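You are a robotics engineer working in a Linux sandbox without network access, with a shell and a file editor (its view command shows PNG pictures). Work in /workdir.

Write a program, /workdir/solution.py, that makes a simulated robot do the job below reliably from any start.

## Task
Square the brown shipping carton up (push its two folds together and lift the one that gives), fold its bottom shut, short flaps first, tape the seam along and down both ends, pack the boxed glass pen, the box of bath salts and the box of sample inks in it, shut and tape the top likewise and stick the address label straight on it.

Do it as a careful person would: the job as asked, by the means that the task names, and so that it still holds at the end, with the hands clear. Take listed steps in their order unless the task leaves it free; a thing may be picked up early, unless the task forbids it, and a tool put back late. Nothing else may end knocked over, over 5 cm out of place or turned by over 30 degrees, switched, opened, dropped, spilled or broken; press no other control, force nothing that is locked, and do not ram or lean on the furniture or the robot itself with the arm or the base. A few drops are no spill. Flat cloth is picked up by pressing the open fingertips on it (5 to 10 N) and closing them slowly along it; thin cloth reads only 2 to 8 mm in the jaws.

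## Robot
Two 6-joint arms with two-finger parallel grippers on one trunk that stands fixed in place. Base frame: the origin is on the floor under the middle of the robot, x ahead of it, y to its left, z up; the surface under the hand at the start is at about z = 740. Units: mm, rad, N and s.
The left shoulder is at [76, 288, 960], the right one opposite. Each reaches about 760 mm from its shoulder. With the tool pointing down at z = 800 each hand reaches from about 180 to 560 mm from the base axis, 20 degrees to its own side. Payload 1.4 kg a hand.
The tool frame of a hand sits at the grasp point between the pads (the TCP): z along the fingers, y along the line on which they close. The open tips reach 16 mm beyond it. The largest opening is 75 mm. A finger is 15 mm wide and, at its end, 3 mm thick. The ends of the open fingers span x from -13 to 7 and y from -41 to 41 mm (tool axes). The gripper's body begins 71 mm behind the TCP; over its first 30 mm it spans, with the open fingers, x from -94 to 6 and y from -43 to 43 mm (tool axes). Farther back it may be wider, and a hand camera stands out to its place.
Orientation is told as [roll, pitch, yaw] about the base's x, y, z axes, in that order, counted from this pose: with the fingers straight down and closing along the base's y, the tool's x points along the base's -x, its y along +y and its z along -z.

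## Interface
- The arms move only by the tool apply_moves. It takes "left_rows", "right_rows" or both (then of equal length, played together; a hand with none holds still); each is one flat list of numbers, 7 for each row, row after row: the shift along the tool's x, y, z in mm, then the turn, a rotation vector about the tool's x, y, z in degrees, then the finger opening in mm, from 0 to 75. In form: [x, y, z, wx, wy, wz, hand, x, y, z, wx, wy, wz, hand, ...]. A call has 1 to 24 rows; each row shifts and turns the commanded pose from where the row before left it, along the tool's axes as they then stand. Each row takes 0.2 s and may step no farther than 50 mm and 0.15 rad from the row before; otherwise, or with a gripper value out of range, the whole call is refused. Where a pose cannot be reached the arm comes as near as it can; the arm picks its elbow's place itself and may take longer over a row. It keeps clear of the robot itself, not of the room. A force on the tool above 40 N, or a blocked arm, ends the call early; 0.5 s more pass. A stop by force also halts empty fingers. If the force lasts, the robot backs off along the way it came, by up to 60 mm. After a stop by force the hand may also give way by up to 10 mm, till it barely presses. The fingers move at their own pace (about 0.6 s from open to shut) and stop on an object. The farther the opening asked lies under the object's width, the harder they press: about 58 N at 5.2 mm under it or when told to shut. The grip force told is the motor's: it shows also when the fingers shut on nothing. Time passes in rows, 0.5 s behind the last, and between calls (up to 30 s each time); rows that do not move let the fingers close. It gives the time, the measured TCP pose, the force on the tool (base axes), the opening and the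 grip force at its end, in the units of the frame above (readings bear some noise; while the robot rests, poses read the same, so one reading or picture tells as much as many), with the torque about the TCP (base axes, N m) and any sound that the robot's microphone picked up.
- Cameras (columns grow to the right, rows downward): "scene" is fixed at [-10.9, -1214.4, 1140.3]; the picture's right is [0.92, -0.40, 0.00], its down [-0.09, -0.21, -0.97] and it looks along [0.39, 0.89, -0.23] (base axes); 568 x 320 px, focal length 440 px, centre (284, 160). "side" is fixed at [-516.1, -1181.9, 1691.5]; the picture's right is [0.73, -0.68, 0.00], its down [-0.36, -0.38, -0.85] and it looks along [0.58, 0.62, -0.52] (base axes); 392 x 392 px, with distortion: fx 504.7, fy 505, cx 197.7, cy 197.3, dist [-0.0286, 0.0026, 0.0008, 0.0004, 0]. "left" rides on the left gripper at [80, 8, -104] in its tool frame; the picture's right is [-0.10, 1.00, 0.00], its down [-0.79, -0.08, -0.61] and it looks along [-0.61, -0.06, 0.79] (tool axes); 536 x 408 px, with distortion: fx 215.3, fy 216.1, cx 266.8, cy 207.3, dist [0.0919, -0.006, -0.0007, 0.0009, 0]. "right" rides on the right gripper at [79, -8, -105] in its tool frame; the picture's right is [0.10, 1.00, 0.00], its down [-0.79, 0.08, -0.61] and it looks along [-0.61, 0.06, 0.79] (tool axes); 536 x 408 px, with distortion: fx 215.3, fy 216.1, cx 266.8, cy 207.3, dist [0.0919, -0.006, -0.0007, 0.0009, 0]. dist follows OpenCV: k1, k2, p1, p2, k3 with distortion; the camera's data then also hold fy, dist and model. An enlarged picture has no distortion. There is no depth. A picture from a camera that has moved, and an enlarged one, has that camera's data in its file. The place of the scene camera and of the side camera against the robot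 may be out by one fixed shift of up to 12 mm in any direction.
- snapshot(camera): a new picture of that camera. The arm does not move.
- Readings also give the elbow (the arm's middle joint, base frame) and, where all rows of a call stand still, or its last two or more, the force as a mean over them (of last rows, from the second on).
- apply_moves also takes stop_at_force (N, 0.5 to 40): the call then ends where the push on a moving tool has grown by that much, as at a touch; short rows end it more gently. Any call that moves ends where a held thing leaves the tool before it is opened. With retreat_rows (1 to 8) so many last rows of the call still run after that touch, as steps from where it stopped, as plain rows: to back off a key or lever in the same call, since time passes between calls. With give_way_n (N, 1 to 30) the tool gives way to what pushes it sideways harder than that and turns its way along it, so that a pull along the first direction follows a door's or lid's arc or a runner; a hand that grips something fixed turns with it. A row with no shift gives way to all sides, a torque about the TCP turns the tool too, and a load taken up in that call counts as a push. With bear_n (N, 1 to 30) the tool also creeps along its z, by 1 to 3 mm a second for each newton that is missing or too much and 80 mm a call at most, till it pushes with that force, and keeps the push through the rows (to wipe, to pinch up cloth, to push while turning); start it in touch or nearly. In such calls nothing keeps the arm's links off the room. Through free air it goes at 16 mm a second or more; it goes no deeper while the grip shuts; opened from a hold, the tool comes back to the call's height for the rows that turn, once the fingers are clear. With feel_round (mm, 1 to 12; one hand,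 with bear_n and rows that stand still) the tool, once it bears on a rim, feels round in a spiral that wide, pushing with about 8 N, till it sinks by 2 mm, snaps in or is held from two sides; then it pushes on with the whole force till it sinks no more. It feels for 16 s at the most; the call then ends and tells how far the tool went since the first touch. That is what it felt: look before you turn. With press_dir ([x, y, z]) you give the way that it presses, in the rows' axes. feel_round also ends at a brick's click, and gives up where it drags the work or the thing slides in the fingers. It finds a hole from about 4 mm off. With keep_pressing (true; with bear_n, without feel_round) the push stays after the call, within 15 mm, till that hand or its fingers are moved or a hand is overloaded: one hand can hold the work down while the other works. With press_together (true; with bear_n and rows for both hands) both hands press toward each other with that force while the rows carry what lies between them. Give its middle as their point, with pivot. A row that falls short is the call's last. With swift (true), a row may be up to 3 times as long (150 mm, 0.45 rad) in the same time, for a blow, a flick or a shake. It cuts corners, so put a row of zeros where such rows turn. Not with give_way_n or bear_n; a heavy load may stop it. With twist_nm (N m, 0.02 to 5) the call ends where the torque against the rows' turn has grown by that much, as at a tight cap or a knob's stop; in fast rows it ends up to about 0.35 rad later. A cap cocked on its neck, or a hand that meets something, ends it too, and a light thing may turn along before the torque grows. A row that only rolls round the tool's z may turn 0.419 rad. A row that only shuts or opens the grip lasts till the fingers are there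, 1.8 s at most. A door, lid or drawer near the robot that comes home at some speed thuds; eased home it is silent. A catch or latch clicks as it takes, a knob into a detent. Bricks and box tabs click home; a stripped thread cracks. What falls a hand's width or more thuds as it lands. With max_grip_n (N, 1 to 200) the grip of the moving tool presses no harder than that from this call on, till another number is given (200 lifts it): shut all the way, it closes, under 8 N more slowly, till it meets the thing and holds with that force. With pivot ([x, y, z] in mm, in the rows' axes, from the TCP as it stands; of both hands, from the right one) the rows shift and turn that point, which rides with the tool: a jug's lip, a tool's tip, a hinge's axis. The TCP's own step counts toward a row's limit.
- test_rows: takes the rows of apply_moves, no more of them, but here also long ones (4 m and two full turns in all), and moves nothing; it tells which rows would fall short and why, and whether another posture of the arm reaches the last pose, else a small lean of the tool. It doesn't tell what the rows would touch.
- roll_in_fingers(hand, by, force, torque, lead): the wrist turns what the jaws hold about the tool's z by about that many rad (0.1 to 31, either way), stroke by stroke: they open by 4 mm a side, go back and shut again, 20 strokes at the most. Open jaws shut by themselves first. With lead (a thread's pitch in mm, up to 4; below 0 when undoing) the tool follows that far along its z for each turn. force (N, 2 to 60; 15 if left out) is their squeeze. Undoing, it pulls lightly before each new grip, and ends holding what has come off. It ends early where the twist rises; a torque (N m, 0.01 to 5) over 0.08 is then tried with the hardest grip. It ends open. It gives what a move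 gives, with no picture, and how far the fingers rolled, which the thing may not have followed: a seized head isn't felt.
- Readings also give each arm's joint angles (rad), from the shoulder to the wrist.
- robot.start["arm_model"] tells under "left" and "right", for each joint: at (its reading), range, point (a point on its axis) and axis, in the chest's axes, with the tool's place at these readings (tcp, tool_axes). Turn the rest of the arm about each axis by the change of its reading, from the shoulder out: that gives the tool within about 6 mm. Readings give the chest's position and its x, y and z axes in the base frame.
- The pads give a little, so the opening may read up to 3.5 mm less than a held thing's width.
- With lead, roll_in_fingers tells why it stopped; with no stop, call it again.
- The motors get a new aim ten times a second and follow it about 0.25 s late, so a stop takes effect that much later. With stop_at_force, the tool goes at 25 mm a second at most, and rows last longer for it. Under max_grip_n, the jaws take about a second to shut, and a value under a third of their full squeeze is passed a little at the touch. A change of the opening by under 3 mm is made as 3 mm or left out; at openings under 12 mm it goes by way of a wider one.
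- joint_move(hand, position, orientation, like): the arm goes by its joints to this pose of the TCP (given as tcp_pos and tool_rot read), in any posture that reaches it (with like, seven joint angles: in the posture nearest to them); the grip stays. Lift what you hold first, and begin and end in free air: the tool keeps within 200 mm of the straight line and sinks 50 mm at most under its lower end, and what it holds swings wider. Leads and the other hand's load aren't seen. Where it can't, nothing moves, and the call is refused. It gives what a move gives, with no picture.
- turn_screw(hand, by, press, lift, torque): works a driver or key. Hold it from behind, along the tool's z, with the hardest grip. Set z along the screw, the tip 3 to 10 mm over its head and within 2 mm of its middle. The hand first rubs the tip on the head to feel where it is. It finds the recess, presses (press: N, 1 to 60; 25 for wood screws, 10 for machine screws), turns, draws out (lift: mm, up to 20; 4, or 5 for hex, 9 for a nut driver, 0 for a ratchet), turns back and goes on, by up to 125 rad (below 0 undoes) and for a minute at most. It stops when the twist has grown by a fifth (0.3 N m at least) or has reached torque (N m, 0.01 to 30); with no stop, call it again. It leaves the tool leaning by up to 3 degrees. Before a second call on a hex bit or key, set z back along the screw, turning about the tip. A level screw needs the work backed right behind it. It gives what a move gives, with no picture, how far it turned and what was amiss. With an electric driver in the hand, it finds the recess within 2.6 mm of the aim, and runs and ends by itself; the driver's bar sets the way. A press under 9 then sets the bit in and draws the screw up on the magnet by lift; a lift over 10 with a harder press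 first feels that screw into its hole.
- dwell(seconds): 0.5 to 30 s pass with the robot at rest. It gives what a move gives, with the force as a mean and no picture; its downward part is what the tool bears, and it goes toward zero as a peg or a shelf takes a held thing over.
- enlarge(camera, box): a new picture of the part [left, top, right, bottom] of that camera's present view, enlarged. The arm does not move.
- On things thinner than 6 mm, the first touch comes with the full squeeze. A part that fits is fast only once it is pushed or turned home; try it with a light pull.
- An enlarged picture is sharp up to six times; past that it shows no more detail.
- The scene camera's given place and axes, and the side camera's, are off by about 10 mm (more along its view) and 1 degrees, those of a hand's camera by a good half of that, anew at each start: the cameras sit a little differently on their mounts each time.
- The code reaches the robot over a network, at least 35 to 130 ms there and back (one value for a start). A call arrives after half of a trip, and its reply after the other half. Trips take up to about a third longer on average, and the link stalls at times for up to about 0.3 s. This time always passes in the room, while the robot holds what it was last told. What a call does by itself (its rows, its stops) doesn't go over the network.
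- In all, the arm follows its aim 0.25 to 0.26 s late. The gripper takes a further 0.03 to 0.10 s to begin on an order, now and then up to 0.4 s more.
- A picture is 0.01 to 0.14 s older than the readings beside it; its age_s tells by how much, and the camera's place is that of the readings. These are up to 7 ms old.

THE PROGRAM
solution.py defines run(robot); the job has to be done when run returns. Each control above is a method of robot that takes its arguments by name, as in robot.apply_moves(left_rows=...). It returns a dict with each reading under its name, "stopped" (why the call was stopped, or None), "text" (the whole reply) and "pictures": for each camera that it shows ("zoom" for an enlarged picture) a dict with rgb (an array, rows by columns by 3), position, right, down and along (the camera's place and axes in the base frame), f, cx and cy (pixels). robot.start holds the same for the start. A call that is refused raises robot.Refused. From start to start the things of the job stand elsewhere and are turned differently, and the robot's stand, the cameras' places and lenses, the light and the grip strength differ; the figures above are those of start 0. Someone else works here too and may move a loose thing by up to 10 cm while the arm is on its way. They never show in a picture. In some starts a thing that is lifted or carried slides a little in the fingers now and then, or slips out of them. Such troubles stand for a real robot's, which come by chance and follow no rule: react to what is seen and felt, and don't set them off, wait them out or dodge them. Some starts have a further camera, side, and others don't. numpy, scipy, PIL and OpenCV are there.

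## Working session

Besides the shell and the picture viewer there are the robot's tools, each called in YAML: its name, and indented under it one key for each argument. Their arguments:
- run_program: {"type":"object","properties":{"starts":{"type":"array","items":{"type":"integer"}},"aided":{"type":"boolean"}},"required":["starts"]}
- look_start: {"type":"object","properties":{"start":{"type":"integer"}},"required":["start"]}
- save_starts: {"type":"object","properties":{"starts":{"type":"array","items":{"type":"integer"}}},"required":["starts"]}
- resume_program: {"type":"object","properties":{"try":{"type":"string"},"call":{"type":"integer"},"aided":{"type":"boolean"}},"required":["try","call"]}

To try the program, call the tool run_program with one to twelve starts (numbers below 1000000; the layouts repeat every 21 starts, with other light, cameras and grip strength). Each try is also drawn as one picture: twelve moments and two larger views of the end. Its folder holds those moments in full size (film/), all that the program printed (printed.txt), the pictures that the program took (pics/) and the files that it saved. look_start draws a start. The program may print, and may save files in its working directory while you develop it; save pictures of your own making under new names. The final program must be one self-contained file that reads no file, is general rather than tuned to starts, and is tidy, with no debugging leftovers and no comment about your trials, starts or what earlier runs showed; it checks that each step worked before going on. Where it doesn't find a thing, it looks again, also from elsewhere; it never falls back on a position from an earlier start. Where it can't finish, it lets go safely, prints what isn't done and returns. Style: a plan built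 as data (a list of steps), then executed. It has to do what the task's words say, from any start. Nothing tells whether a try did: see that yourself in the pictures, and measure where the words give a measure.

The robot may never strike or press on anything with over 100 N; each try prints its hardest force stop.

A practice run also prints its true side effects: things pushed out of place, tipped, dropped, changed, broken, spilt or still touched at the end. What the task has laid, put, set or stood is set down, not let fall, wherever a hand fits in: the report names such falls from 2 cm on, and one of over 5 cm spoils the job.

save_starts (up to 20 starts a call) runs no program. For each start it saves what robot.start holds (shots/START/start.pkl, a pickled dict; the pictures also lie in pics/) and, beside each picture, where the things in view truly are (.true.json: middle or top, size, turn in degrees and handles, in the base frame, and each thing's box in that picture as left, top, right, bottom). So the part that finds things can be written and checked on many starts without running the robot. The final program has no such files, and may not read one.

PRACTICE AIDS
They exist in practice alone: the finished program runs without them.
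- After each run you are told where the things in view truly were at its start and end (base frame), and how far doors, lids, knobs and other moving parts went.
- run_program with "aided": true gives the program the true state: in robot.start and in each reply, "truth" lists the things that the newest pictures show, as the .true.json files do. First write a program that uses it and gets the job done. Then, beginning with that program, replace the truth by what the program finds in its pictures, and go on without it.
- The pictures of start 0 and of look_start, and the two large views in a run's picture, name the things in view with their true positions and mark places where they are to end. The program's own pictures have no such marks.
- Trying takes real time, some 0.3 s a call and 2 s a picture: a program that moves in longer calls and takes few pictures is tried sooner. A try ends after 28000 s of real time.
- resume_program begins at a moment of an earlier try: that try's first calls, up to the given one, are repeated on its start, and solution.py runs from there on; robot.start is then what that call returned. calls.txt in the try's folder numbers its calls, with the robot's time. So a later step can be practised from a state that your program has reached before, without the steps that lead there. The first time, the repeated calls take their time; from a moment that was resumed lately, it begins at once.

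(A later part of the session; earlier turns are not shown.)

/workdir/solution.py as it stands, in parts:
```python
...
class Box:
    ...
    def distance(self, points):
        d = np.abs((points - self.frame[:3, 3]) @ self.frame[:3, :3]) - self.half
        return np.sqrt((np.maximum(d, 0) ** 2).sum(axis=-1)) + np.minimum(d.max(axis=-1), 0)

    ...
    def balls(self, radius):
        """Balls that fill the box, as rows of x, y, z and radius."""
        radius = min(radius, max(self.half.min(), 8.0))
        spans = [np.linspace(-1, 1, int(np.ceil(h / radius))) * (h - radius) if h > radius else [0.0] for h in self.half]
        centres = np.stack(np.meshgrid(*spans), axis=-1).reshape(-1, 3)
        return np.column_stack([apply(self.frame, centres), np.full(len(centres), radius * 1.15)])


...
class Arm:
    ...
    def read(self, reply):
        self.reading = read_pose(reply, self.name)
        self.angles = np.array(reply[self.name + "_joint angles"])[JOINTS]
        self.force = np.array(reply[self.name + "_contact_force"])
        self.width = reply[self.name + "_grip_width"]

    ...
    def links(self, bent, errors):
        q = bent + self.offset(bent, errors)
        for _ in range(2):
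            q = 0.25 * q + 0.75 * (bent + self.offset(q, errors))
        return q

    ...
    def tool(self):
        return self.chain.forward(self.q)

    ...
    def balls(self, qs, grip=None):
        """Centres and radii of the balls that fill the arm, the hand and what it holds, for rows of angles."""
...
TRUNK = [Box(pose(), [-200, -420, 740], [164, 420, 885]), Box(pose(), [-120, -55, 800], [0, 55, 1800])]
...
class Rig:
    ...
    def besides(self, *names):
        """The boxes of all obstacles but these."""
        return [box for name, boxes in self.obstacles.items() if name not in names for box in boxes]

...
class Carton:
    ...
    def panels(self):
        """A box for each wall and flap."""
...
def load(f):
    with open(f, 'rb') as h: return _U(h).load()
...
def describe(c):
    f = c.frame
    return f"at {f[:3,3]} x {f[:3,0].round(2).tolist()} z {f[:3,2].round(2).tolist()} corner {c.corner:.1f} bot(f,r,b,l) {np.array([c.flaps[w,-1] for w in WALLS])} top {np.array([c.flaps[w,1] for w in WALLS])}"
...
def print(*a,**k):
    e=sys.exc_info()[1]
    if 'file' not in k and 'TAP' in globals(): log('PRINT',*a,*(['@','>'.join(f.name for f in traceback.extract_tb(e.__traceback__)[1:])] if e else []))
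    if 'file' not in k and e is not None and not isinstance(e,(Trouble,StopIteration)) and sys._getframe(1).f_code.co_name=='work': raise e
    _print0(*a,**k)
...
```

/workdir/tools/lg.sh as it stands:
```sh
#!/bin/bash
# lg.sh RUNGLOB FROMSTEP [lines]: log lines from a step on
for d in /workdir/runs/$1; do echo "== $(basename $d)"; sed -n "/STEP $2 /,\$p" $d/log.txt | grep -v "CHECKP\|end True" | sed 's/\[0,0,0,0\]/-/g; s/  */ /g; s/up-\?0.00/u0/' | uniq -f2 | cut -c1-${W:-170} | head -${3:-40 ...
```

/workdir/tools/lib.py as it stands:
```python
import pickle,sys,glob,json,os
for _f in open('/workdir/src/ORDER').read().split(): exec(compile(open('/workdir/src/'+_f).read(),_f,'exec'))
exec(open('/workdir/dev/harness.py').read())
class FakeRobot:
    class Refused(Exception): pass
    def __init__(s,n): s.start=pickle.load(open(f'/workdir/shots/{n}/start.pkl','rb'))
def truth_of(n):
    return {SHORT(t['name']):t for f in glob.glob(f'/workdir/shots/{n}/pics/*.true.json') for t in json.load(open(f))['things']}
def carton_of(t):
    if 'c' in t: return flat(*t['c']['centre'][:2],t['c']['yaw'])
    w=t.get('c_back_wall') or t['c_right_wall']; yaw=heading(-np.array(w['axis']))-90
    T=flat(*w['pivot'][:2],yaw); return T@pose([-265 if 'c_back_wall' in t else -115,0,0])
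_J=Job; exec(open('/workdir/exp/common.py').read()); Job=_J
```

```bash
cd /workdir; W=160 tools/lg.sh '076_start7' 3 400 | grep -v "roller\| seen \[\| \. bent\|arrived\|relook 1\|grasp\|clamped\|carried" | cut -d' ' -f1,3- | head -90
```

```text
==
49 STEP 3 choose where to work
49 sites {1: [450, -165, 3], -1: [430, -170, 3], 0: [395.0, -215.0, 3.0]} {1: 33, -1: 40} {1: [405.0, -165.0, 11.0], -1: [415.0, -170.0, 3.0]} [ 450 -165 3
49 STEP 4 move the goods out of the way
75 search inks [630.2 300. ] -2 err [6.1 0.2 0.5] -0.2 tilt 0 
75 relook 0 inks [630.2 300. ] -2 err [6.1 0.2 0.5] -0.2 tilt 0 
96 relook 0 pen [353.3 277.7] 90 err [ 5.8 -4.2 0.5] -0.4 tilt 0 
118 STEP 5 lay the tape gun ready
142 STEP 6 slide the flat carton to its site
146 true [538.7, -321.0, 22.3] u0 c2.0 - - 
159 true [425.4, -296.7, 8.1] u0 c2.0 - - 
159 STEP 7 push the carton's folds together
163 true [425.4, -296.7, 8.1] u0 c2.0 - - 
178 true [410.0, -291.7, 5.1] u0 c2.0 - - 
199 true [406.7, -242.4, 5.4] u0 c70.9 - - 
199 STEP 8 square the carton
219 true [401.8, -219.5, 4.7] u0 c92.6 - - 
219 STEP 9 stand the carton bottom up
235 true [415.0, -167.6, 3.5] up-1.00 c89.6 - [0,0,1,0] 
235 STEP 10 fold the short flaps of the bottom
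272 . folded 148.0 l[-0.9 0.6 -1.9] r[-1.1 -1.9 -2.6] | [414.9, -171.0, 3.5] up-1.00 c88.6 [0,147,0,153] [1,0,0,0]
281 true [414.5, -170.8, 3.7] up-1.00 c88.4 [0,89,0,93] [1,0,0,0] 
281 STEP 11 fold the long flaps of the bottom
292 . pushed l[ 0.1 -0.2 -1.3] r[-0.6 0.3 1.5] | [428.3, -171.7, 40.6] up-1.00 c91.6 [0,89,0,92] [1,0,0,0]
298 true [428.3, -171.8, 40.6] up-1.00 c91.6 [0,89,0,92] [1,0,0,0] 
335 . folded 90.0 l[ 0.4 -0.3 -1.9] r[2.4 1.4 0.4] | [427.2, -174.1, 45.4] up-1.00 c88.1 [90,90,90,92] [4,0,4,0]
344 true [426.1, -172.3, 45.4] up-1.00 c89.5 [53,89,53,92] [2,0,2,0] BAD
344 STEP 12 tape the bottom
349 relook 0 tape gun [ 354.2 -681.6] 24 err [-5.3 -1.5 0. ] 0.2 tilt 0 
385 >> ['heard: rip']
386 >> ['heard: rip']
390 >> ['heard: rip']
391 >> ['heard: rip, rip']
392 >> ['left hand out of reach, approached as far as the arm can: row 6 (row 6: the arm would meet the other arm; short by 20.0 mm and 0.0 rad)']
392 PRINT tape the bottom: a move has been stopped short @ tape>tape>straight
398 >> ['heard: snap']
412 true [427.2, -171.1, 45.4] up-1.00 c89.5 [90,91,90,92] [1,0,2,0] 
420 taped False
420 STEP 13 stand the carton upright
429 . pushed l[ 1.2 -0.2 1.6] r[1.7 0.7 0.6] | [410.2, -169.9, 2.0] up-1.00 c89.4 [90,91,90,92] [1,0,1,0]
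434 true [410.2, -169.7, 2.0] up-1.00 c89.4 [90,91,90,92] [1,0,1,0] 
454 true [413.0, -184.1, 9.9] u0 c89.4 [90,91,90,91] [1,0,1,0] 
471 true [422.7, -169.0, 6.2] up1.00 c89.4 [90,90,90,91] [1,0,1,0] 
471 STEP 14 pack the pen
482 . pushed l[0.3 0.1 1.6] r[-1.1 0.8 -1.3] | [452.9, -164.5, 3.4] up1.00 c89.4 [90,90,90,90] [1,0,1,0]
488 true [452.8, -164.5, 3.4] up1.00 c89.4 [90,90,90,90] [1,0,1,0] 
530 . lowered l[-0.7 1.1 2.1] r[-3.1 -1.8 1.8] | [452.8, -164.5, 3.4] up1.00 c89.4 [90,90,90,90] [1,0,1,0]
537 inside pen True [-0.7 45.5 16.9] 0 0
537 STEP 15 pack the bath salts
541 true [452.9, -164.5, 3.4] up1.00 c89.4 [90,90,90,90] [1,0,1,0] 
584 . lowered l[-0.9 1.5 1.4] r[-3.1 -1.8 2.6] | [452.9, -164.5, 3.4] up1.00 c89.4 [90,90,90,90] [1,0,1,0]
591 inside bath salts True [ 3.6 -16.3 19.8] 0 0
591 STEP 16 pack the inks
595 true [452.3, -164.5, 3.5] up1.00 c89.4 [90,90,90,90] [-1,0,1,0] 
633 . lowered l[1.3 0.4 2.2] r[0.4 0.6 5. ] | [452.3, -164.5, 3.5] up1.00 c89.4 [90,90,90,90] [-1,0,1,0]
640 inside inks True [ -4.2 -11.9 62.9] 90 0
640 STEP 17 fold the short flaps of the top
644 true [452.2, -164.5, 3.4] up1.00 c89.4 [90,90,90,90] [-1,0,1,0] 
684 . folded 148.0 l[0.2 1.5 0.4] r[-0.2 -1.1 -1. ] | [452.2, -164.4, 3.4] up1.00 c89.4 [90,90,90,90] [-1,147,1,150]
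693 true [452.3, -164.4, 3.4] up1.00 c89.4 [90,90,90,90] [-1,89,1,91] 
693 STEP 18 fold the long flaps of the top
705 . pushed l[-0.9 -0.2 -1.4] r[ 0.1 -0.2 -0. ] | [450.9, -165.2, 33.0] up1.00 c89.4 [90,90,90,90] [-1,89,1,91]
711 true [448.1, -166.1, 34.3] up1.00 c89.4 [90,90,90,90] [-1,89,1,91] 
747 . folded 90.0 l[-1.1 -0.9 -0.4] r[ 0.5 0.6 -0.3] | [448.1, -166.1, 34.4] up1.00 c89.4 [90,90,90,90] [90,90,90,91]
756 true [448.2, -166.1, 34.4] up1.00 c89.4 [90,90,90,90] [53,89,53,91] 
756 STEP 19 tape the top
792 >> ['heard: rip, snap, rip']
793 >> ['heard: rip']
794 >> ['heard: rip']
798 >> ['heard: rip']
799 >> ['heard: rip']
802 >> ['heard: rip, rip, rip, rip']
808 . braced l[-0.9 4.5 -4.6] r[ 2.3 -7.4 -4.1] | [447.8, -166.2, 34.6] up1.00 c89.4 [90,90,90,90] [90,90,90,91]
809 >> ['right hand out of reach, approached as far as the arm can: row 2 (row 2: the arm would meet the other arm; short by 6.0 mm and 0.017 rad)']
809 PRINT tape the top: a move has been stopped short @ tape>tape>roll>straight
815 >> ['heard: snap']
823 search tape gun [ 363.8 -660.5] 25 err [-3.1 1.9 0. ] 1.7 tilt 0 
823 relook 0 tape gun [ 363.8 -660.5] 25 err [-3.1 1.9 0. ] 1.7 tilt 0 
827 true [447.8, -166.3, 34.6] up1.00 c89.4 [90,90,90,90] [90,90,90,91] 
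835 taped False
835 STEP 20 stick the label on
835 PRINT stick the label on: the carton does not come to where the hands can work on it @ stick_label>arrange
854 . label taken l[ 3.3 -2.4 5.9] r[ -0.4 10.2 -26.4] | [447.8, -166.3, 34.6] up1.00 c89.4 [90,90,90,90] [90,90,90,91] [616.0, -28.0, 815.0] -89.0 0 [814
866 . laid l[-0.2 1.4 0.4] r[ -0.9 10.4 -26.5] | [447.8, -166.3, 34.6] up1.00 c89.4 [90,90,90,90] [90,90,90,91] [616.0, -28.0, 815.0] -89.0 0 [814.0, 816.
878 . pinned l[-1. 1.7 0. ] r[ 1.1 -0. -0.6] | [447.8, -166.3, 34.6] up1.00 c89.4 [90,90,90,90] [90,90,90,91] [616.0, -28.0, 815.0] -89.0 0 [814.0, 816.0]
902 . dabbed l[-0.7 0.9 -8.4] r[ 0.2 8.7 -26.7] | [448.1, -166.8, 34.4] up1.00 c89.4 [90,90,90,90] [90,90,90,91] [616.0, -28.0, 815.0] -89.0 0 [814.0, 816
923 . dabbed l[-0.2 2.3 -4.6] r[ -1. 8.6 -26.8] | [448.3, -167.0, 34.4] up1.00 c89.4 [90,90,90,90] [90,90,90,91] [616.0, -28.0, 815.0] -89.0 0 [814.0, 816
929 true [448.3, -167.1, 34.4] up1.00 c89.4 [90,90,90,90] [90,90,90,91] 
931 . label seen 0.0 l[ 2.3 1.2 -8.5] r[ -3.4 15.2 -25.1] | [448.3, -167.0, 34.5] up1.00 c89.4 [90,90,90,90] [90,90,90,91]
933 . label seen 0.0 l[ 2.2 1.4 -8.4] r[ -5. 16.3 -25. ] | [448.3, -167.0, 34.4] up1.00 c89.4 [90,90,90,90] [90,90,90,91]
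```

```bash
cd /workdir; awk '$1>=929' runs/076_start7/log.txt | grep -v "label seen\|CHECK" | cut -c1-150 | head -30; cat src/label.py
```

```text
929 1443s   seen [449.9, -168.0, 34.1] up1.00 c91.5 [90,90,90,90] [90,90,90,90] cpu1
929 1443s   true [448.3, -167.1, 34.4] up1.00 c89.4 [90,90,90,90] [90,90,90,91] 
937 1451s   labelled False {'name': 'address label', 'centre': [616.0, -28.0, 815.0], 'size': [76.0, 114.0, 0.0], 'yaw': -89.0, 'tilt': 0, 'foot_top_z
947 1460s   search label [616.4 -32.8] 1 err [ 3.1 -4.9  0. ] 0.0 tilt 0 
947 1460s PRINT stick the label on: the carton does not come to where the hands can work on it @ stick_label>arrange
955 1473s   relook 1 label [617.4 -34.9] 1 err [ 4.1 -7.   0. ] -0.1 tilt 0 
961 1488s   . arrived l[-0.8  0.2 -1. ] r[  0.1   9.2 -25.5] | [453.5, -157.8, 31.0] up1.00 c89.4 [90,90,90,90] [90,90,90,91]
967 1494s   . label taken l[-0.1 -1.1 -1.7] r[  0.1   9.2 -25.1] | [453.5, -157.8, 31.0] up1.00 c89.4 [90,90,90,90] [90,90,90,91] [616.0, -28.0, 815.0
974 1501s   . arrived l[-0.6  0.3 -2. ] r[  0.5   9.  -24.6] | [453.5, -157.8, 31.0] up1.00 c89.4 [90,90,90,90] [90,90,90,91]
978 1506s   . laid l[ 1.5 -0.2  7.4] r[  0.6   9.2 -24.6] | [453.5, -157.8, 31.0] up1.00 c89.4 [90,90,90,90] [90,90,90,91] [616.0, -28.0, 815.0] -89.0
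985 1512s   . arrived l[ 1.5 -0.4  7.8] r[1.4 0.7 0.5] | [453.4, -157.8, 31.0] up1.00 c89.4 [90,90,90,90] [90,90,90,91]
990 1517s   . pinned l[ 1.3 -0.3  7.4] r[ 1.6 -0.7 -0.4] | [453.5, -157.8, 31.0] up1.00 c89.4 [90,90,90,90] [90,90,90,91] [616.0, -28.0, 815.0] -89.0 
1000 1532s   . arrived l[ -0.6   3.5 -12.5] r[  1.2   9.3 -25.4] | [453.5, -157.8, 31.0] up1.00 c89.4 [90,90,90,90] [90,90,90,91]
1014 1551s   . dabbed l[-0.5  0.4 -6.3] r[  0.8   8.8 -25.7] | [453.3, -157.8, 30.9] up1.00 c89.4 [90,90,90,90] [90,90,90,91] [616.0, -28.0, 815.0] -8
1019 1555s   . arrived l[-0.2 -0.7 -5.9] r[  0.7   8.5 -25.3] | [453.4, -157.8, 30.9] up1.00 c89.4 [90,90,90,90] [90,90,90,91]
1033 1574s   . dabbed l[-0.5  1.5 -6.7] r[ -0.4   8.7 -25.8] | [453.3, -157.8, 30.9] up1.00 c89.4 [90,90,90,90] [90,90,90,91] [616.0, -28.0, 815.0] -8
1039 1579s   seen [454.9, -157.5, 30.9] up1.00 c91.5 [90,90,90,90] [90,90,90,90] cpu1
1039 1579s   true [453.3, -157.8, 31.0] up1.00 c89.4 [90,90,90,90] [90,90,90,91] 
1047 1590s   labelled False {'name': 'address label', 'centre': [616.0, -28.0, 815.0], 'size': [76.0, 114.0, 0.0], 'yaw': -89.0, 'tilt': 0, 'foot_top_
1057 1601s   search label [616.9 -30.9] 1 err [ 3.7 -3.   0. ] 0.2 tilt 0 
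1061 1607s   relook 1 label [614.4 -31.8] 1 err [ 1.1 -3.9  0. ] -0.1 tilt 0 
1065 1619s   . arrived l[-1.5  2.7 -6.5] r[  0.2   9.3 -26.1] | [453.3, -157.8, 30.9] up1.00 c89.4 [90,90,90,90] [90,90,90,91]
1071 1625s   . label taken l[ 2.9  1.8 -4.5] r[  0.1   9.1 -25.7] | [453.4, -157.8, 31.0] up1.00 c89.4 [90,90,90,90] [90,90,90,91] [616.0, -28.0, 815.
1078 1632s   . arrived l[-0.3 -0.6  1.9] r[  0.1   9.1 -25.7] | [453.4, -157.9, 31.0] up1.00 c89.4 [90,90,90,90] [90,90,90,91]
1085 1639s   . laid l[1.1 1.  1. ] r[ -0.1   9.2 -25.9] | [453.4, -157.8, 31.0] up1.00 c89.4 [90,90,90,90] [90,90,90,91] [616.0, -28.0, 815.0] -89.0 0
1091 1644s   . arrived l[0.9 1.1 0.5] r[ 0.5 -0.8  0.7] | [453.3, -157.8, 30.9] up1.00 c89.4 [90,90,90,90] [90,90,90,91]
1096 1649s   . pinned l[1.7 1.9 0.6] r[ 2.1 -3.2 -0.3] | [453.4, -157.9, 31.0] up1.00 c89.4 [90,90,90,90] [90,90,90,91] [616.0, -28.0, 815.0] -89.0 0 
1106 1665s   . arrived l[ 0.   1.1 -8. ] r[  1.3   7.9 -23.8] | [453.4, -157.8, 31.0] up1.00 c89.4 [90,90,90,90] [90,90,90,91]
1120 1684s   . dabbed l[ 1.6  2.2 -6.1] r[  0.6   7.6 -23.9] | [453.0, -157.0, 30.8] up1.00 c89.4 [90,90,90,90] [90,90,90,91] [616.0, -28.0, 815.0] -8
1127 1690s   . arrived l[-0.8 -0.3 -3.5] r[  0.3   7.7 -24.2] | [453.0, -157.0, 30.8] up1.00 c89.4 [90,90,90,90] [90,90,90,91]
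# ----------------------------------------------------------------------------------------------------------------------
# The label
# ----------------------------------------------------------------------------------------------------------------------

LABEL_LENGTH, PINCHED = 114.0, 14.0
LABEL_SPOT = pose([-8, -18, 0])                                   # in the frame of the seam
Pinch = namedtuple("Pinch", "swing side")
PINCHES = [Pinch(swing, side) for swing in (-15, 0, -28, 15, -40, 28) for side in (-1, 1)]
Sticking = namedtuple("Sticking", "take lay pin dab")


def pinching(label, pinch, pitch, raised=0.0):
    """The tool's pose with the label's near end between the fingertips, raised about its far end by so many degrees."""
    tip = LABEL_LENGTH / 2 * X - (LABEL_LENGTH - PINCHED) * rot(Y, raised)[:, 0]
    return label @ pose(tip, rot(Y, pitch) @ rot(Z, pinch.swing) @ axes(X, pinch.side * Y)) @ pose(-TIP)


class Labelling:
    """The left hand takes the label and lays it on the carton, the right one pins it, and the left one dabs it down."""

    def __init__(self, rig, hands):
        self.rig, self.hands = rig, hands

    def plan_taking(self, label, pinch):
        ways = [[at @ pose(-35 * Z), at, pinching(label, pinch, pitch, 25), shifted(at, 70 * Z - 20 * label[:3, 0])]
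                for pitch in (0, 10, 20, 30) for at in [pinching(label, pinch, pitch)]]
        return self.rig.choose(self.rig.left, ways, np.array([0, 1, 3, 12]), grip=14, room=2, ignore=("label", "arm"))

    def plan_dabbing(self, carton, spot):
        turns, links, leans = paired_turns([0, 180], np.arange(-56, 57, 8))
        faces = np.array([spot @ pose([x, 0, above], axes(-Y, X)) for x, above in ((50, 20), (50, 0), (-50, 0), (-50, 12))])
        return self.rig.plan(self.rig.left, faces[:, None] @ touching(0 * Y, Y, turns), ((np.abs(leans) - 30) / 25) ** 2,
                             links, grip=56, ignore=("carton", "arm"), touched=[carton.boxes()] * 4)

    def plan(self, carton, label):
        """The ways of both hands for sticking this label on the carton, or None."""
        rig, walls, spot, best = self.rig, carton.boxes(), seam_of(carton) @ LABEL_SPOT, None
        points = apply(spot, [[44, 0, 25], [44, 0, 0], [5, 0, 0], [5, 0, 25]])
        dab = self.plan_dabbing(carton, spot)
        for pinch in PINCHES if dab else ():
            take = self.plan_taking(label, pinch)
            ways = [[shifted(pinching(spot, pinch, pitch, 50), 25 * Z)] + [pinching(spot, pinch, pitch, raised) for raised in (45, 30, 17, 6)]
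                    + [pinching(spot, pinch, pitch, 6) @ pose(-40 * Z)] for pitch in (28, 34, 40)]
            lay = take and rig.choose(rig.left, ways, np.array([0, 1, 4]), grip=8, ignore=("carton", "arm"), touched=[walls] * 6, room=2)
            with rig.left.supposing(grip=8):
                pin = lay and rig.plan(rig.right, **fingertip_layers(points, np.tile(Z, (4, 1)), 55), grip=0, thrust=-5 * Z,
                                       ignore=("carton",), touched=[walls] * 4, others=lay.qs[[4] * 4])
            cost = pin and take.cost + lay.cost + pin.cost + abs(pinch.swing) / 8
            if pin and (best is None or cost < best[0]):
                best = cost, Sticking(take, lay, pin, dab)

    def take(self, way):
        rig, left = self.rig, self.rig.left
        self.hands.go_to({left: way}, {left: 14})
        rig.straight({left: way.poses[1]}, step=8)
        rig.settle(left, within=1.2)
        rig.fingers({left: 0})
        rig.straight({left: way.poses[2:]}, step=8)
        self.note("label taken")

    def press(self, arm, at, force):
        """Comes down on a place from just above it, and presses."""
        self.rig.straight({arm: [shifted(at, 10 * Z), at, at]}, {arm: np.outer([0, 0, -force], Z)}, rows=2)

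    def lift(self, arm):
        self.rig.straight({arm: [arm.target, shifted(arm.target, 10 * Z)]}, rows=2)

    def lay(self, lay, pin):
        rig, (left, right) = self.rig, self.rig.arms
        with left.supposing(held=np.array([[0, 0, z, 42] for z in (45, 80)])):
            self.hands.go_to({left: lay})
        rig.straight({left: lay.poses[1]}, step=8)
        rig.settle(left, within=1.2)
        rig.straight({left: lay.poses[2:5]}, step=6)
        self.note("laid")
        self.hands.go_to({right: pin})
        self.press(right, pin.poses[1], 5)
        self.lift(right)
        self.press(right, pin.poses[2], 5)
        self.note("pinned")
        rig.fingers({left: 8})
        rig.straight({left: lay.poses[5]}, step=4)
        self.lift(right)
        rig.straight({right: pin.poses[3]})
        rig.park(right)

    def dab(self, way):
        """Presses the label on with the left fingertips, place by place."""
        left = self.rig.left
        for opening in (16, 56):
            self.hands.go_to({left: way}, {left: opening})
            for share in np.linspace(0, 1, 6):
                self.press(left, blend(way.poses[1], way.poses[2], share), 7)
                self.lift(left)
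            self.note("dabbed")
```

```bash
cd /workdir; grep -rn -A7 "def align" --include=*.py . | grep -v "^./runs" | head -12; grep -h -A7 "def align" runs/02[3-9]*/solution.py | head -9; cat > /tmp/a.py <<'E'
exec(open('/workdir/tools/lib.py').read())
d=load(glob.glob('/workdir/runs/076_start5/ck_*_s15.pkl')[0]); j=d['job']; rig=j.rig; arm=rig.right
for n in (570,607):
    p=load(f'/workdir/runs/076_start5/looks/{n:04d}.pkl'); q=arm.links(p.bent,arm.errors); print(np.degrees(q), p.tool[:3,:3].round(2).tolist(), p.tool[:3,3])
    c=j.hands.carton; cs,rs=arm.balls(q,54); cs=cs[0]
    print(describe(c))
    for name,b in c.panels().items():
        dd=b.distance(cs)-rs; k=dd.argmin()
        if dd[k]<15: print(name,k,dd[k].round(1),cs[k],rs[k])
    print([ (k,cs[k].round().tolist()) for k in range(5,15)])
    for b in TRUNK+rig.besides('carton'): print(round((b.distance(cs[4:])-rs[4:]).min()),end=' ')
E
python3 /tmp/a.py
```

```text
./src_old_055/rig.py:96:    def align(self, arm):
./src_old_055/rig.py-97-        """In free air, makes sure that the robot's commanded pose is the one that the arm's model holds."""
./src_old_055/rig.py-98-        arm.relax()
./src_old_055/rig.py-99-        arm.goal = arm.q
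./src_old_055/rig.py-100-        arm.sent = arm.aim(arm.goal)
./src_old_055/rig.py-101-        angles = Rotation.from_matrix(arm.sent[:3, :3] @ DOWN.T).as_euler("xyz")
./src_old_055/rig.py-102-        self.call("joint_move", hand=arm.name, position=arm.sent[:3, 3].tolist(), orientation=angles.tolist())
./src_old_055/rig.py-103-
--
./src_old_056/rig.py:123:    def align(self, arm):
./src_old_056/rig.py-124-        """In free air, makes sure that the robot's commanded pose is the one that the arm's model holds."""
./src_old_056/rig.py-125-        arm.relax()
    def align(self, arm):
        """In free air, makes sure that the robot's commanded pose is the one that the arm's model holds."""
        arm.lead, arm.push, arm.thrust = np.zeros(6), np.zeros(6), np.zeros(3)
        arm.goal = arm.q
        arm.sent = arm.aim(arm.goal)
        angles = Rotation.from_matrix(arm.sent[:3, :3] @ DOWN.T).as_euler("xyz")
        self.call("joint_move", hand=arm.name, position=arm.sent[:3, 3].tolist(), orientation=angles.tolist())

--
[ 28.3  36.1 103.9  39.7  89.8 -71.5] [[0.17, -0.99, 0.01], [-0.99, -0.17, 0.0], [-0.0, -0.01, -1.0]] [ 404.2 -164.4  789.8]
at [ 417.  -167.6  797.3] x [0.17, -0.99, 0.0] z [0.0, 0.0, 1.0] corner 89.0 bot(f,r,b,l) [90. 90. 90. 90.] top [2.4 2.8 0.9 0.1]
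('front', 1) 13 2.4 [445.2 -93.9 956.9] 40.0
('right', 1) 28 12.0 [ 417.  -247.5  899.8] 22.0
back 29 10.9 [350.8 -90.4 851.3] 12.0
('back', 1) 29 10.9 [350.8 -90.4 851.3] 12.0
left 29 14.9 [350.8 -90.4 851.3] 12.0
('left', 1) 17 13.0 [363.  -92.4 875.5] 18.0
[(5, [246.0, -199.0, 1223.0]), (6, [276.0, -184.0, 1184.0]), (7, [305.0, -168.0, 1146.0]), (8, [334.0, -153.0, 1107.0]), (9, [364.0, -137.0, 1069.0]), (10, [393.0, -122.0, 1030.0]), (11, [393.0, -122.0, 1030.0]), (12, [411.0, -112.0, 993.0]), (13, [445.0, -94.0, 957.0]), (14, [394.0, -122.0, 956.0])]
175 225 323 379 477 165 142 333 336 382 272 318 [ 28.2  36.1 104.   39.3  90.2 -71.8] [[0.17, -0.98, 0.02], [-0.98, -0.17, -0.0], [0.0, -0.02, -1.0]] [ 405.6 -165.8  789.5]
at [ 417.  -167.6  797.3] x [0.17, -0.99, 0.0] z [0.0, 0.0, 1.0] corner 89.0 bot(f,r,b,l) [90. 90. 90. 90.] top [2.4 2.8 0.9 0.1]
('front', 1) 13 2.0 [445.5 -94.8 956.5] 40.0
('right', 1) 28 10.9 [ 417.9 -248.4  899.9] 22.0
back 29 11.5 [351.7 -91.8 850.3] 12.0
('back', 1) 29 11.6 [351.7 -91.8 850.3] 12.0
('left', 1) 17 14.3 [363.7 -93.6 874.5] 18.0
[(5, [247.0, -199.0, 1223.0]), (6, [276.0, -184.0, 1184.0]), (7, [305.0, -169.0, 1145.0]), (8, [334.0, -153.0, 1107.0]), (9, [364.0, -138.0, 1068.0]), (10, [393.0, -122.0, 1030.0]), (11, [393.0, -122.0, 1030.0]), (12, [411.0, -113.0, 993.0]), (13, [445.0, -95.0, 957.0]), (14, [394.0, -122.0, 955.0])]
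176 226 322 378 478 164 141 334 337 381 271 317 
```

```bash
cd /workdir; for s in 5 6 7; do grep -B1 "true.*BAD" runs/076_start$s/log.txt | grep -v "^--" | cut -c1-130; done; cat src/sight.py
```

```text
211 388s   seen [418.8, -197.2, 1.3] up0.00 c92.6 [8,0,0,0] [0,0,0,1] cpu2
211 388s   true [416.2, -198.6, 1.1] up-0.00 c92.6 [0,0,0,0] [0,0,0,1] BAD
342 587s   seen [430.3, -163.6, 39.4] up-1.00 c87.7 [72,89,56,86] [2,-4,4,2] cpu1
342 587s   true [427.4, -164.9, 39.0] up-1.00 c87.4 [53,91,53,89] [2,0,2,1] BAD
749 1205s   seen None cpu2
749 1205s   true [351.2, -135.5, -15.3] up1.00 c87.4 [90,90,90,90] [1,91,0,90] BAD
305 564s   seen None cpu2
305 564s   true [353.0, -270.9, 59.0] up-0.91 c87.4 [41,88,1,89] [2,0,0,0] BAD
344 596s   seen [426.9, -172.1, 45.5] up-1.00 c89.7 [76,90,79,89] [2,1,1,1] cpu1
344 596s   true [426.1, -172.3, 45.4] up-1.00 c89.5 [53,89,53,92] [2,0,2,0] BAD
# ----------------------------------------------------------------------------------------------------------------------
# Finding things in pictures
# ----------------------------------------------------------------------------------------------------------------------

TABLE_SIZE = np.array([700.0, 1300])
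AREAS = [("left", (250, 550), (-50, 420)), ("left", (450, 780), (-120, 380)), ("right", (250, 600), (-780, -420)),
         ("right", (450, 800), (-780, -250)), ("right", (250, 700), (-450, 0))]


def steps_across(picture, image, frames, length):
    """For each frame, by how much an image of the table grows across a line along the frame's y, summed along that line."""
    points = frames[:, None] @ np.array([[side, y, 0, 1] for side in (-7, 7) for y in np.linspace(0, length, 60)])[..., None]
    points = points[..., :3, 0].reshape(len(frames), 2, -1, 3)
    steps = np.diff(sample(cv2.blur(image, (3, 3)), picture.pixels(points)), axis=1)[:, 0]
    return (np.clip(steps, -0.1, 0.1) * picture.shows(points).all(axis=1)).sum(axis=1)


def find_table(pictures, nearest):
    """The frame at the near right corner of the table, on which something lies at this distance ahead."""
    fronts = np.array([flat(x, -250, yaw) @ pose(-650 * Y) for x in np.arange(120, nearest + 25, 4) for yaw in np.arange(-4, 4.1, 0.8)])
    front = fronts[sum(steps_across(picture, picture.like("grey") / 4, fronts, 1200) for picture in pictures).argmax()]
    corners = np.array([front @ pose(Y * y) for y in np.arange(-160, 161, 5)])
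    sides = sum(np.abs(steps_across(picture, channel, corners @ flat(0, y, -90, 0), 600)) for picture in pictures
                for channel in np.moveaxis(np.log(picture.colour), -1, 0) for y in (0, TABLE_SIZE[1]))
    return corners[sides.argmax()]


def board_face(frame):
    return [Box(frame @ pose(r=rot(Y, 28)), [0, -210, 0], [3, 210, 300])]


def find_board(pictures, table):
    """The frame in the middle of the foot of the board with the instructions, or None."""
    frames = [nudged(table, [450, TABLE_SIZE[1] / 2, yaw]) for yaw in (-6, 0, 6)]
    frame = sweep(pictures[::2], "white", board_face, frames, 180, 15)
    fit = fit_outline(pictures, "white", lambda x: board_face(nudged(frame, x)), [15, 15, 5], searches=(12, 6, 3))
    return nudged(frame, fit.x) if fit.share > 0.5 and fit.count > 100 else None


def room_boxes(table, board):
    """The board with its stand, and the wall beyond the table's left edge."""
    return [Box(board @ pose(r=rot(Y, 28)), [-6, -218, -20], [40, 218, 310]), Box(board, [90, -218, 0], [300, 218, 200]),
            Box(table, [-600, TABLE_SIZE[1] + 70, -700], [900, 1700, 1300])]


def best_views(pictures, points, count=2):
    """The pictures that show most of these points from nearest."""
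    def worth(picture):
        return picture.shows(points).mean() ** 2 / np.linalg.norm(points.mean(axis=0) - picture.frame[:3, 3])
    return [picture for picture in sorted(pictures, key=worth, reverse=True)[:count] if worth(picture) > 0]


def refined(thing, pictures, frame, others=()):
    """Where a thing lies that is expected within 15 mm of a frame, or None."""
    pictures = best_views(pictures, np.vstack([box.corners() for box in thing.marks(frame)[-2:]]))
    if not pictures:
        return None
    frame = sweep(pictures, thing.colour, thing.marks, [nudged(frame, [0, 0, yaw]) for yaw in (0, -5, 5, -10, 10)], 12, 4)
    fit = fit_outline(pictures, thing.colour, lambda x: thing.marks(nudged(frame, x)), [15, 15, 10], [*others, *thing.shades(frame)])
    return nudged(frame, fit.x) if fit.share > 0.72 and fit.count > 20 and fit.spread.max() < 2.5 else None


def found_near(thing, pictures, frame, reach, others=()):
    """Where a thing lies that may be turned in any way, within so many mm of a frame, or None."""
    views = best_views(pictures, frame[:3, 3] + SIGNS * [reach, reach, 0], 3)
    frame = sweep(views, thing.colour, thing.marks, [nudged(frame, [0, 0, yaw]) for yaw in thing.yaws], reach, 10)
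    return refined(thing, pictures, frame, others)


def fit_grasp(picture, thing, grasp):
    """The grasp, near to this one, in which a hand's picture shows the thing that it holds; or None."""
    for _ in range(2):
        frame = picture.tool @ inv(grasp)
        fit = fit_outline([picture], thing.colour, lambda x: thing.marks(frame @ grasp @ twist(x) @ inv(grasp)),
                          [4, 1, 4, 0.5, 2.5, 0.5], thing.shades(frame), (7, 4, 3))
        grasp = grasp @ inv(twist(fit.x))
    return grasp if fit.share > 0.8 and fit.count > 12 else None


def patches(picture, colour, height, others):
    """The patches of a colour that may be things with their tops at this height, as their numbers of pixels and their middles."""
    mask = (picture.like(colour) > (0.85 if colour == "white" else 0.6)) & ~picture.hidden
    _, _, stats, middles = cv2.connectedComponentsWithStats(mask.astype(np.uint8))
    counts, middles, eye = stats[:, cv2.CC_STAT_AREA], picture.on_plane(np.nan_to_num(middles), height), picture.frame[:3, 3]
    areas = counts * (((middles - eye) @ picture.frame[:3, 2]) / picture.focal[0]) ** 2
    good = (counts > 50) & (areas > 700) & (areas < 22000) & np.all([box.entry(eye, middles - eye) > 1.3 for box in others], axis=0)
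    return list(zip(counts[good], middles[good]))


def varied(carton, x):
    """The carton shifted on the table, turned, sheared and with its flaps bent, by the numbers in x."""
    result = carton.copy(corner=carton.corner + x[3]).at(carton.site + x[:3])
    result.flaps = {flap: angle + by for (flap, angle), by in zip(carton.flaps.items(), x[4:])}
    return result


def fit_carton(pictures, carton, others):
    """Lays the carton's outline on pictures. Gives the carton and the fit."""
    loose = 4.0 if carton.corner > 8 else 0.1
    spread = [15, 15, 6, 2 * loose, *(loose if angle < 70 else 0.1 for angle in carton.flaps.values())]
    fit = fit_outline(pictures, "card", lambda x: varied(carton, x).boxes(), spread, others)
    return varied(carton, fit.x), fit


def flap_angle(pictures, carton, flap):
    """The angle at which the free edges of a flap lie best on edges in the pictures."""
    angles, half = np.arange(-20, 111, 1.5), (WIDTH if flap[0] in SHORT_WALLS else LENGTH) / 2 - 3
    rim = np.array([[x, 0, FLAP] for x in np.linspace(6 - half, half - 6, 14)])
    others, scores = [box for name, box in carton.panels().items() if name != flap], np.zeros(len(angles))
    points = np.array([apply(carton.flap(*flap, angle), rim + np.multiply.outer([-4, 3], Z)[:, None]) for angle in angles])
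    for picture in pictures:
        eye = picture.frame[:3, 3]
        shown = picture.shows(points).all(axis=1) & ~np.any([box.entry(eye, points[:, 0] - eye) < 0.98 for box in others], axis=0)
        steps = np.diff(sample(picture.brightness, picture.pixels(points)), axis=1)[:, 0]
        scores += np.abs((np.clip(steps, -0.2, 0.2) * shown).sum(axis=1))
    return angles[gaussian_filter1d(scores, 1).argmax()]


class Sight:
    """Finds the things on the table, and the carton, with the hands' cameras."""

    def __init__(self, rig):
        self.rig, self.table = rig, None

    def on_table(self, points, margin=0.0):
        local = apply(inv(self.table), points)[..., :2]
        return ((local > margin) & (local < TABLE_SIZE - margin)).all(axis=-1)

    def place(self, thing, frame):
        thing.frame = frame
        self.rig.obstacles[thing.name] = thing.boxes(frame)

    def scan(self, hand, xs, ys):
        """A picture of a part of the table."""
        points = np.array([[x, y, TABLE + 20] for x in np.linspace(*xs, 4) for y in np.linspace(*ys, 4)])
        return self.rig.watch(getattr(self.rig, hand), points, (280, 480), (45, 90))

    def spot(self, thing, pictures):
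        """Searches pictures for a thing anywhere on the table. Gives its frame, or None."""
        found = [patch for picture in pictures for patch in patches(picture, thing.colour, TABLE + thing.size[2], self.rig.obstacles["room"])]
        tried = []
        for _, near in sorted(found, key=lambda patch: -patch[0]):
            if len(tried) < 5 and self.on_table(near, -30) and all(np.linalg.norm(near - place) > 50 for place in tried):
                tried.append(near)
                frame = found_near(thing, pictures, thing.lying(*near[:2], 0), max(0.35 * thing.size[0], 50), self.rig.besides(thing.name, "unseen"))
                if frame is not None:
                    return frame
        return None

    def search(self, thing, pictures=()):
        """Finds a thing in these pictures or else in new ones, first of the place where it was."""
        areas = AREAS * 2
        if thing.frame is not None:
            x, y = thing.frame[:2, 3]
            areas = [("left" if y > -100 else "right", (x - 130, x + 130), (y - 130, y + 130))] * 2 + AREAS
        frame = self.spot(thing, pictures)
        if frame is None:
            frame = first((self.spot(thing, [self.scan(*area)]) for area in areas), f"the {thing.name} is not found")
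        self.place(thing, frame)

    def relook(self, arm, thing):
        """Looks at a thing from where the hand is. Tells whether it lies where it was thought to."""
        before, pictures = thing.frame, [self.rig.look(arm)]
        frame = refined(thing, pictures, before, self.rig.besides(thing.name, "unseen"))
        if frame is None:
            self.search(thing, pictures)
        else:
            self.place(thing, frame)
        distance, angle = gap(before, thing.frame)
        return frame is not None and distance < 7 and angle < 5

    def inspect(self, arm, thing):
        """Looks at a thing from above."""
        self.rig.watch(arm, thing.marks(thing.frame)[0].corners(), (150, 230), (55, 85))
        self.relook(arm, thing)

    def grasp_of(self, arm, thing):
        """How the hand's camera sees it hold a thing, or None."""
        picture, grasp = self.rig.look(arm), thing.grasp if thing.seen_grasp is None else thing.seen_grasp
        found = fit_grasp(picture, thing, grasp)
        if found is None and thing.seen_grasp is not None:
            frames = [picture.tool @ pose(r=rot(Y, angle)) @ inv(grasp) for angle in (0, -6, 6, -12, 12, -20, 20)]
            frame = sweep([picture], thing.colour, thing.marks, frames, 21, 3, picture.tool[:3, [0, 2]].T)
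            found = fit_grasp(picture, thing, inv(frame) @ picture.tool)
        return found

    def carton_in(self, pictures, guesses):
        """The carton as these pictures show it, or None. It is taken to be much like one of the guesses."""
        others, best = self.rig.besides("carton"), (0.7, None)
        for reach, step, yaws in ((20, 5, range(-6, 7, 3)), (140, 14, range(-42, 43, 7))):
            for guess in guesses:
                frames = [guess.at(guess.site + [0, 0, yaw]).frame for yaw in yaws]
                frame = sweep(pictures, "card", lambda frame: guess.copy(frame).boxes(), frames, reach, step)
                carton, fit = fit_carton(pictures, guess.copy(frame), others)
                if fit.count > 60 and fit.share > best[0]:
                    best = fit.share, carton
                if best[0] > 0.88:
                    break
            if best[1]:
                return best[1]
        return None

    def measure(self, guesses, flaps=()):
        """Finds the carton, and the angles of these flaps, in a picture of each hand's camera."""
        for farther in (0, 50, 110):
            pictures = [self.rig.watch(arm, guesses[0].corners(), (290 + farther, 400 + farther), (40, 75)) for arm in self.rig.arms]
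            carton = self.carton_in(pictures, guesses)
            if carton:
                carton.flaps.update({flap: flap_angle(pictures, carton, flap) for flap in flaps})
                return carton
        raise Trouble("the carton is not found")

    def taped(self, carton):
        """Whether tape, which is redder than the card, runs along the whole seam and down both ends."""
        seam = seam_of(carton)
        for arm in self.rig.arms:
            end = -arm.side * (LENGTH / 2 + BOARD)
            stations = np.array([[x, 0, 0] for x in np.linspace(0, 0.92 * end, 6)] + [[end, 0, -z] for z in (12, 20, 28)])
            points = apply(seam, stations + np.multiply.outer([-7, 7, -48, 48], Y)[:, None])
            bearing, seen = heading(seam[:3, 0] * end), np.zeros(len(stations), bool)
            for elevations, swing in (((25, 48), 45), ((45, 62), 35), ((15, 35), 65), ((30, 70), 70)):
                picture = self.rig.watch(arm, points[:, 2:].reshape(-1, 3), (190, 330), elevations, (bearing - swing, bearing + swing))
                redness = sample(cv2.blur(picture.tint[..., 0], (3, 3)), picture.pixels(points))
                seen |= picture.shows(points).all(axis=0) & (redness[:2].min(axis=0) > redness[2:].mean(axis=0) + 0.045)
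                if seen.all():
                    break
            if seen.sum() < len(seen) - 1:
                return False
        return True

    def inside(self, arm, thing, carton):
        """Whether a thing shows through the carton's opening."""
        picture, mouth = self.rig.look(arm), seam_of(carton)
        v, u = np.nonzero((picture.like(thing.colour) > 0.5) & ~picture.hidden)
        if len(u) < 150:
            return False
        places = apply(inv(mouth), picture.on_plane(np.column_stack([u, v]), thing.frame[2, 3] + thing.size[2] / 2))
        return (np.abs(places[:, :2]) < [LENGTH / 2, WIDTH / 2]).all(axis=1).sum() > 150
```

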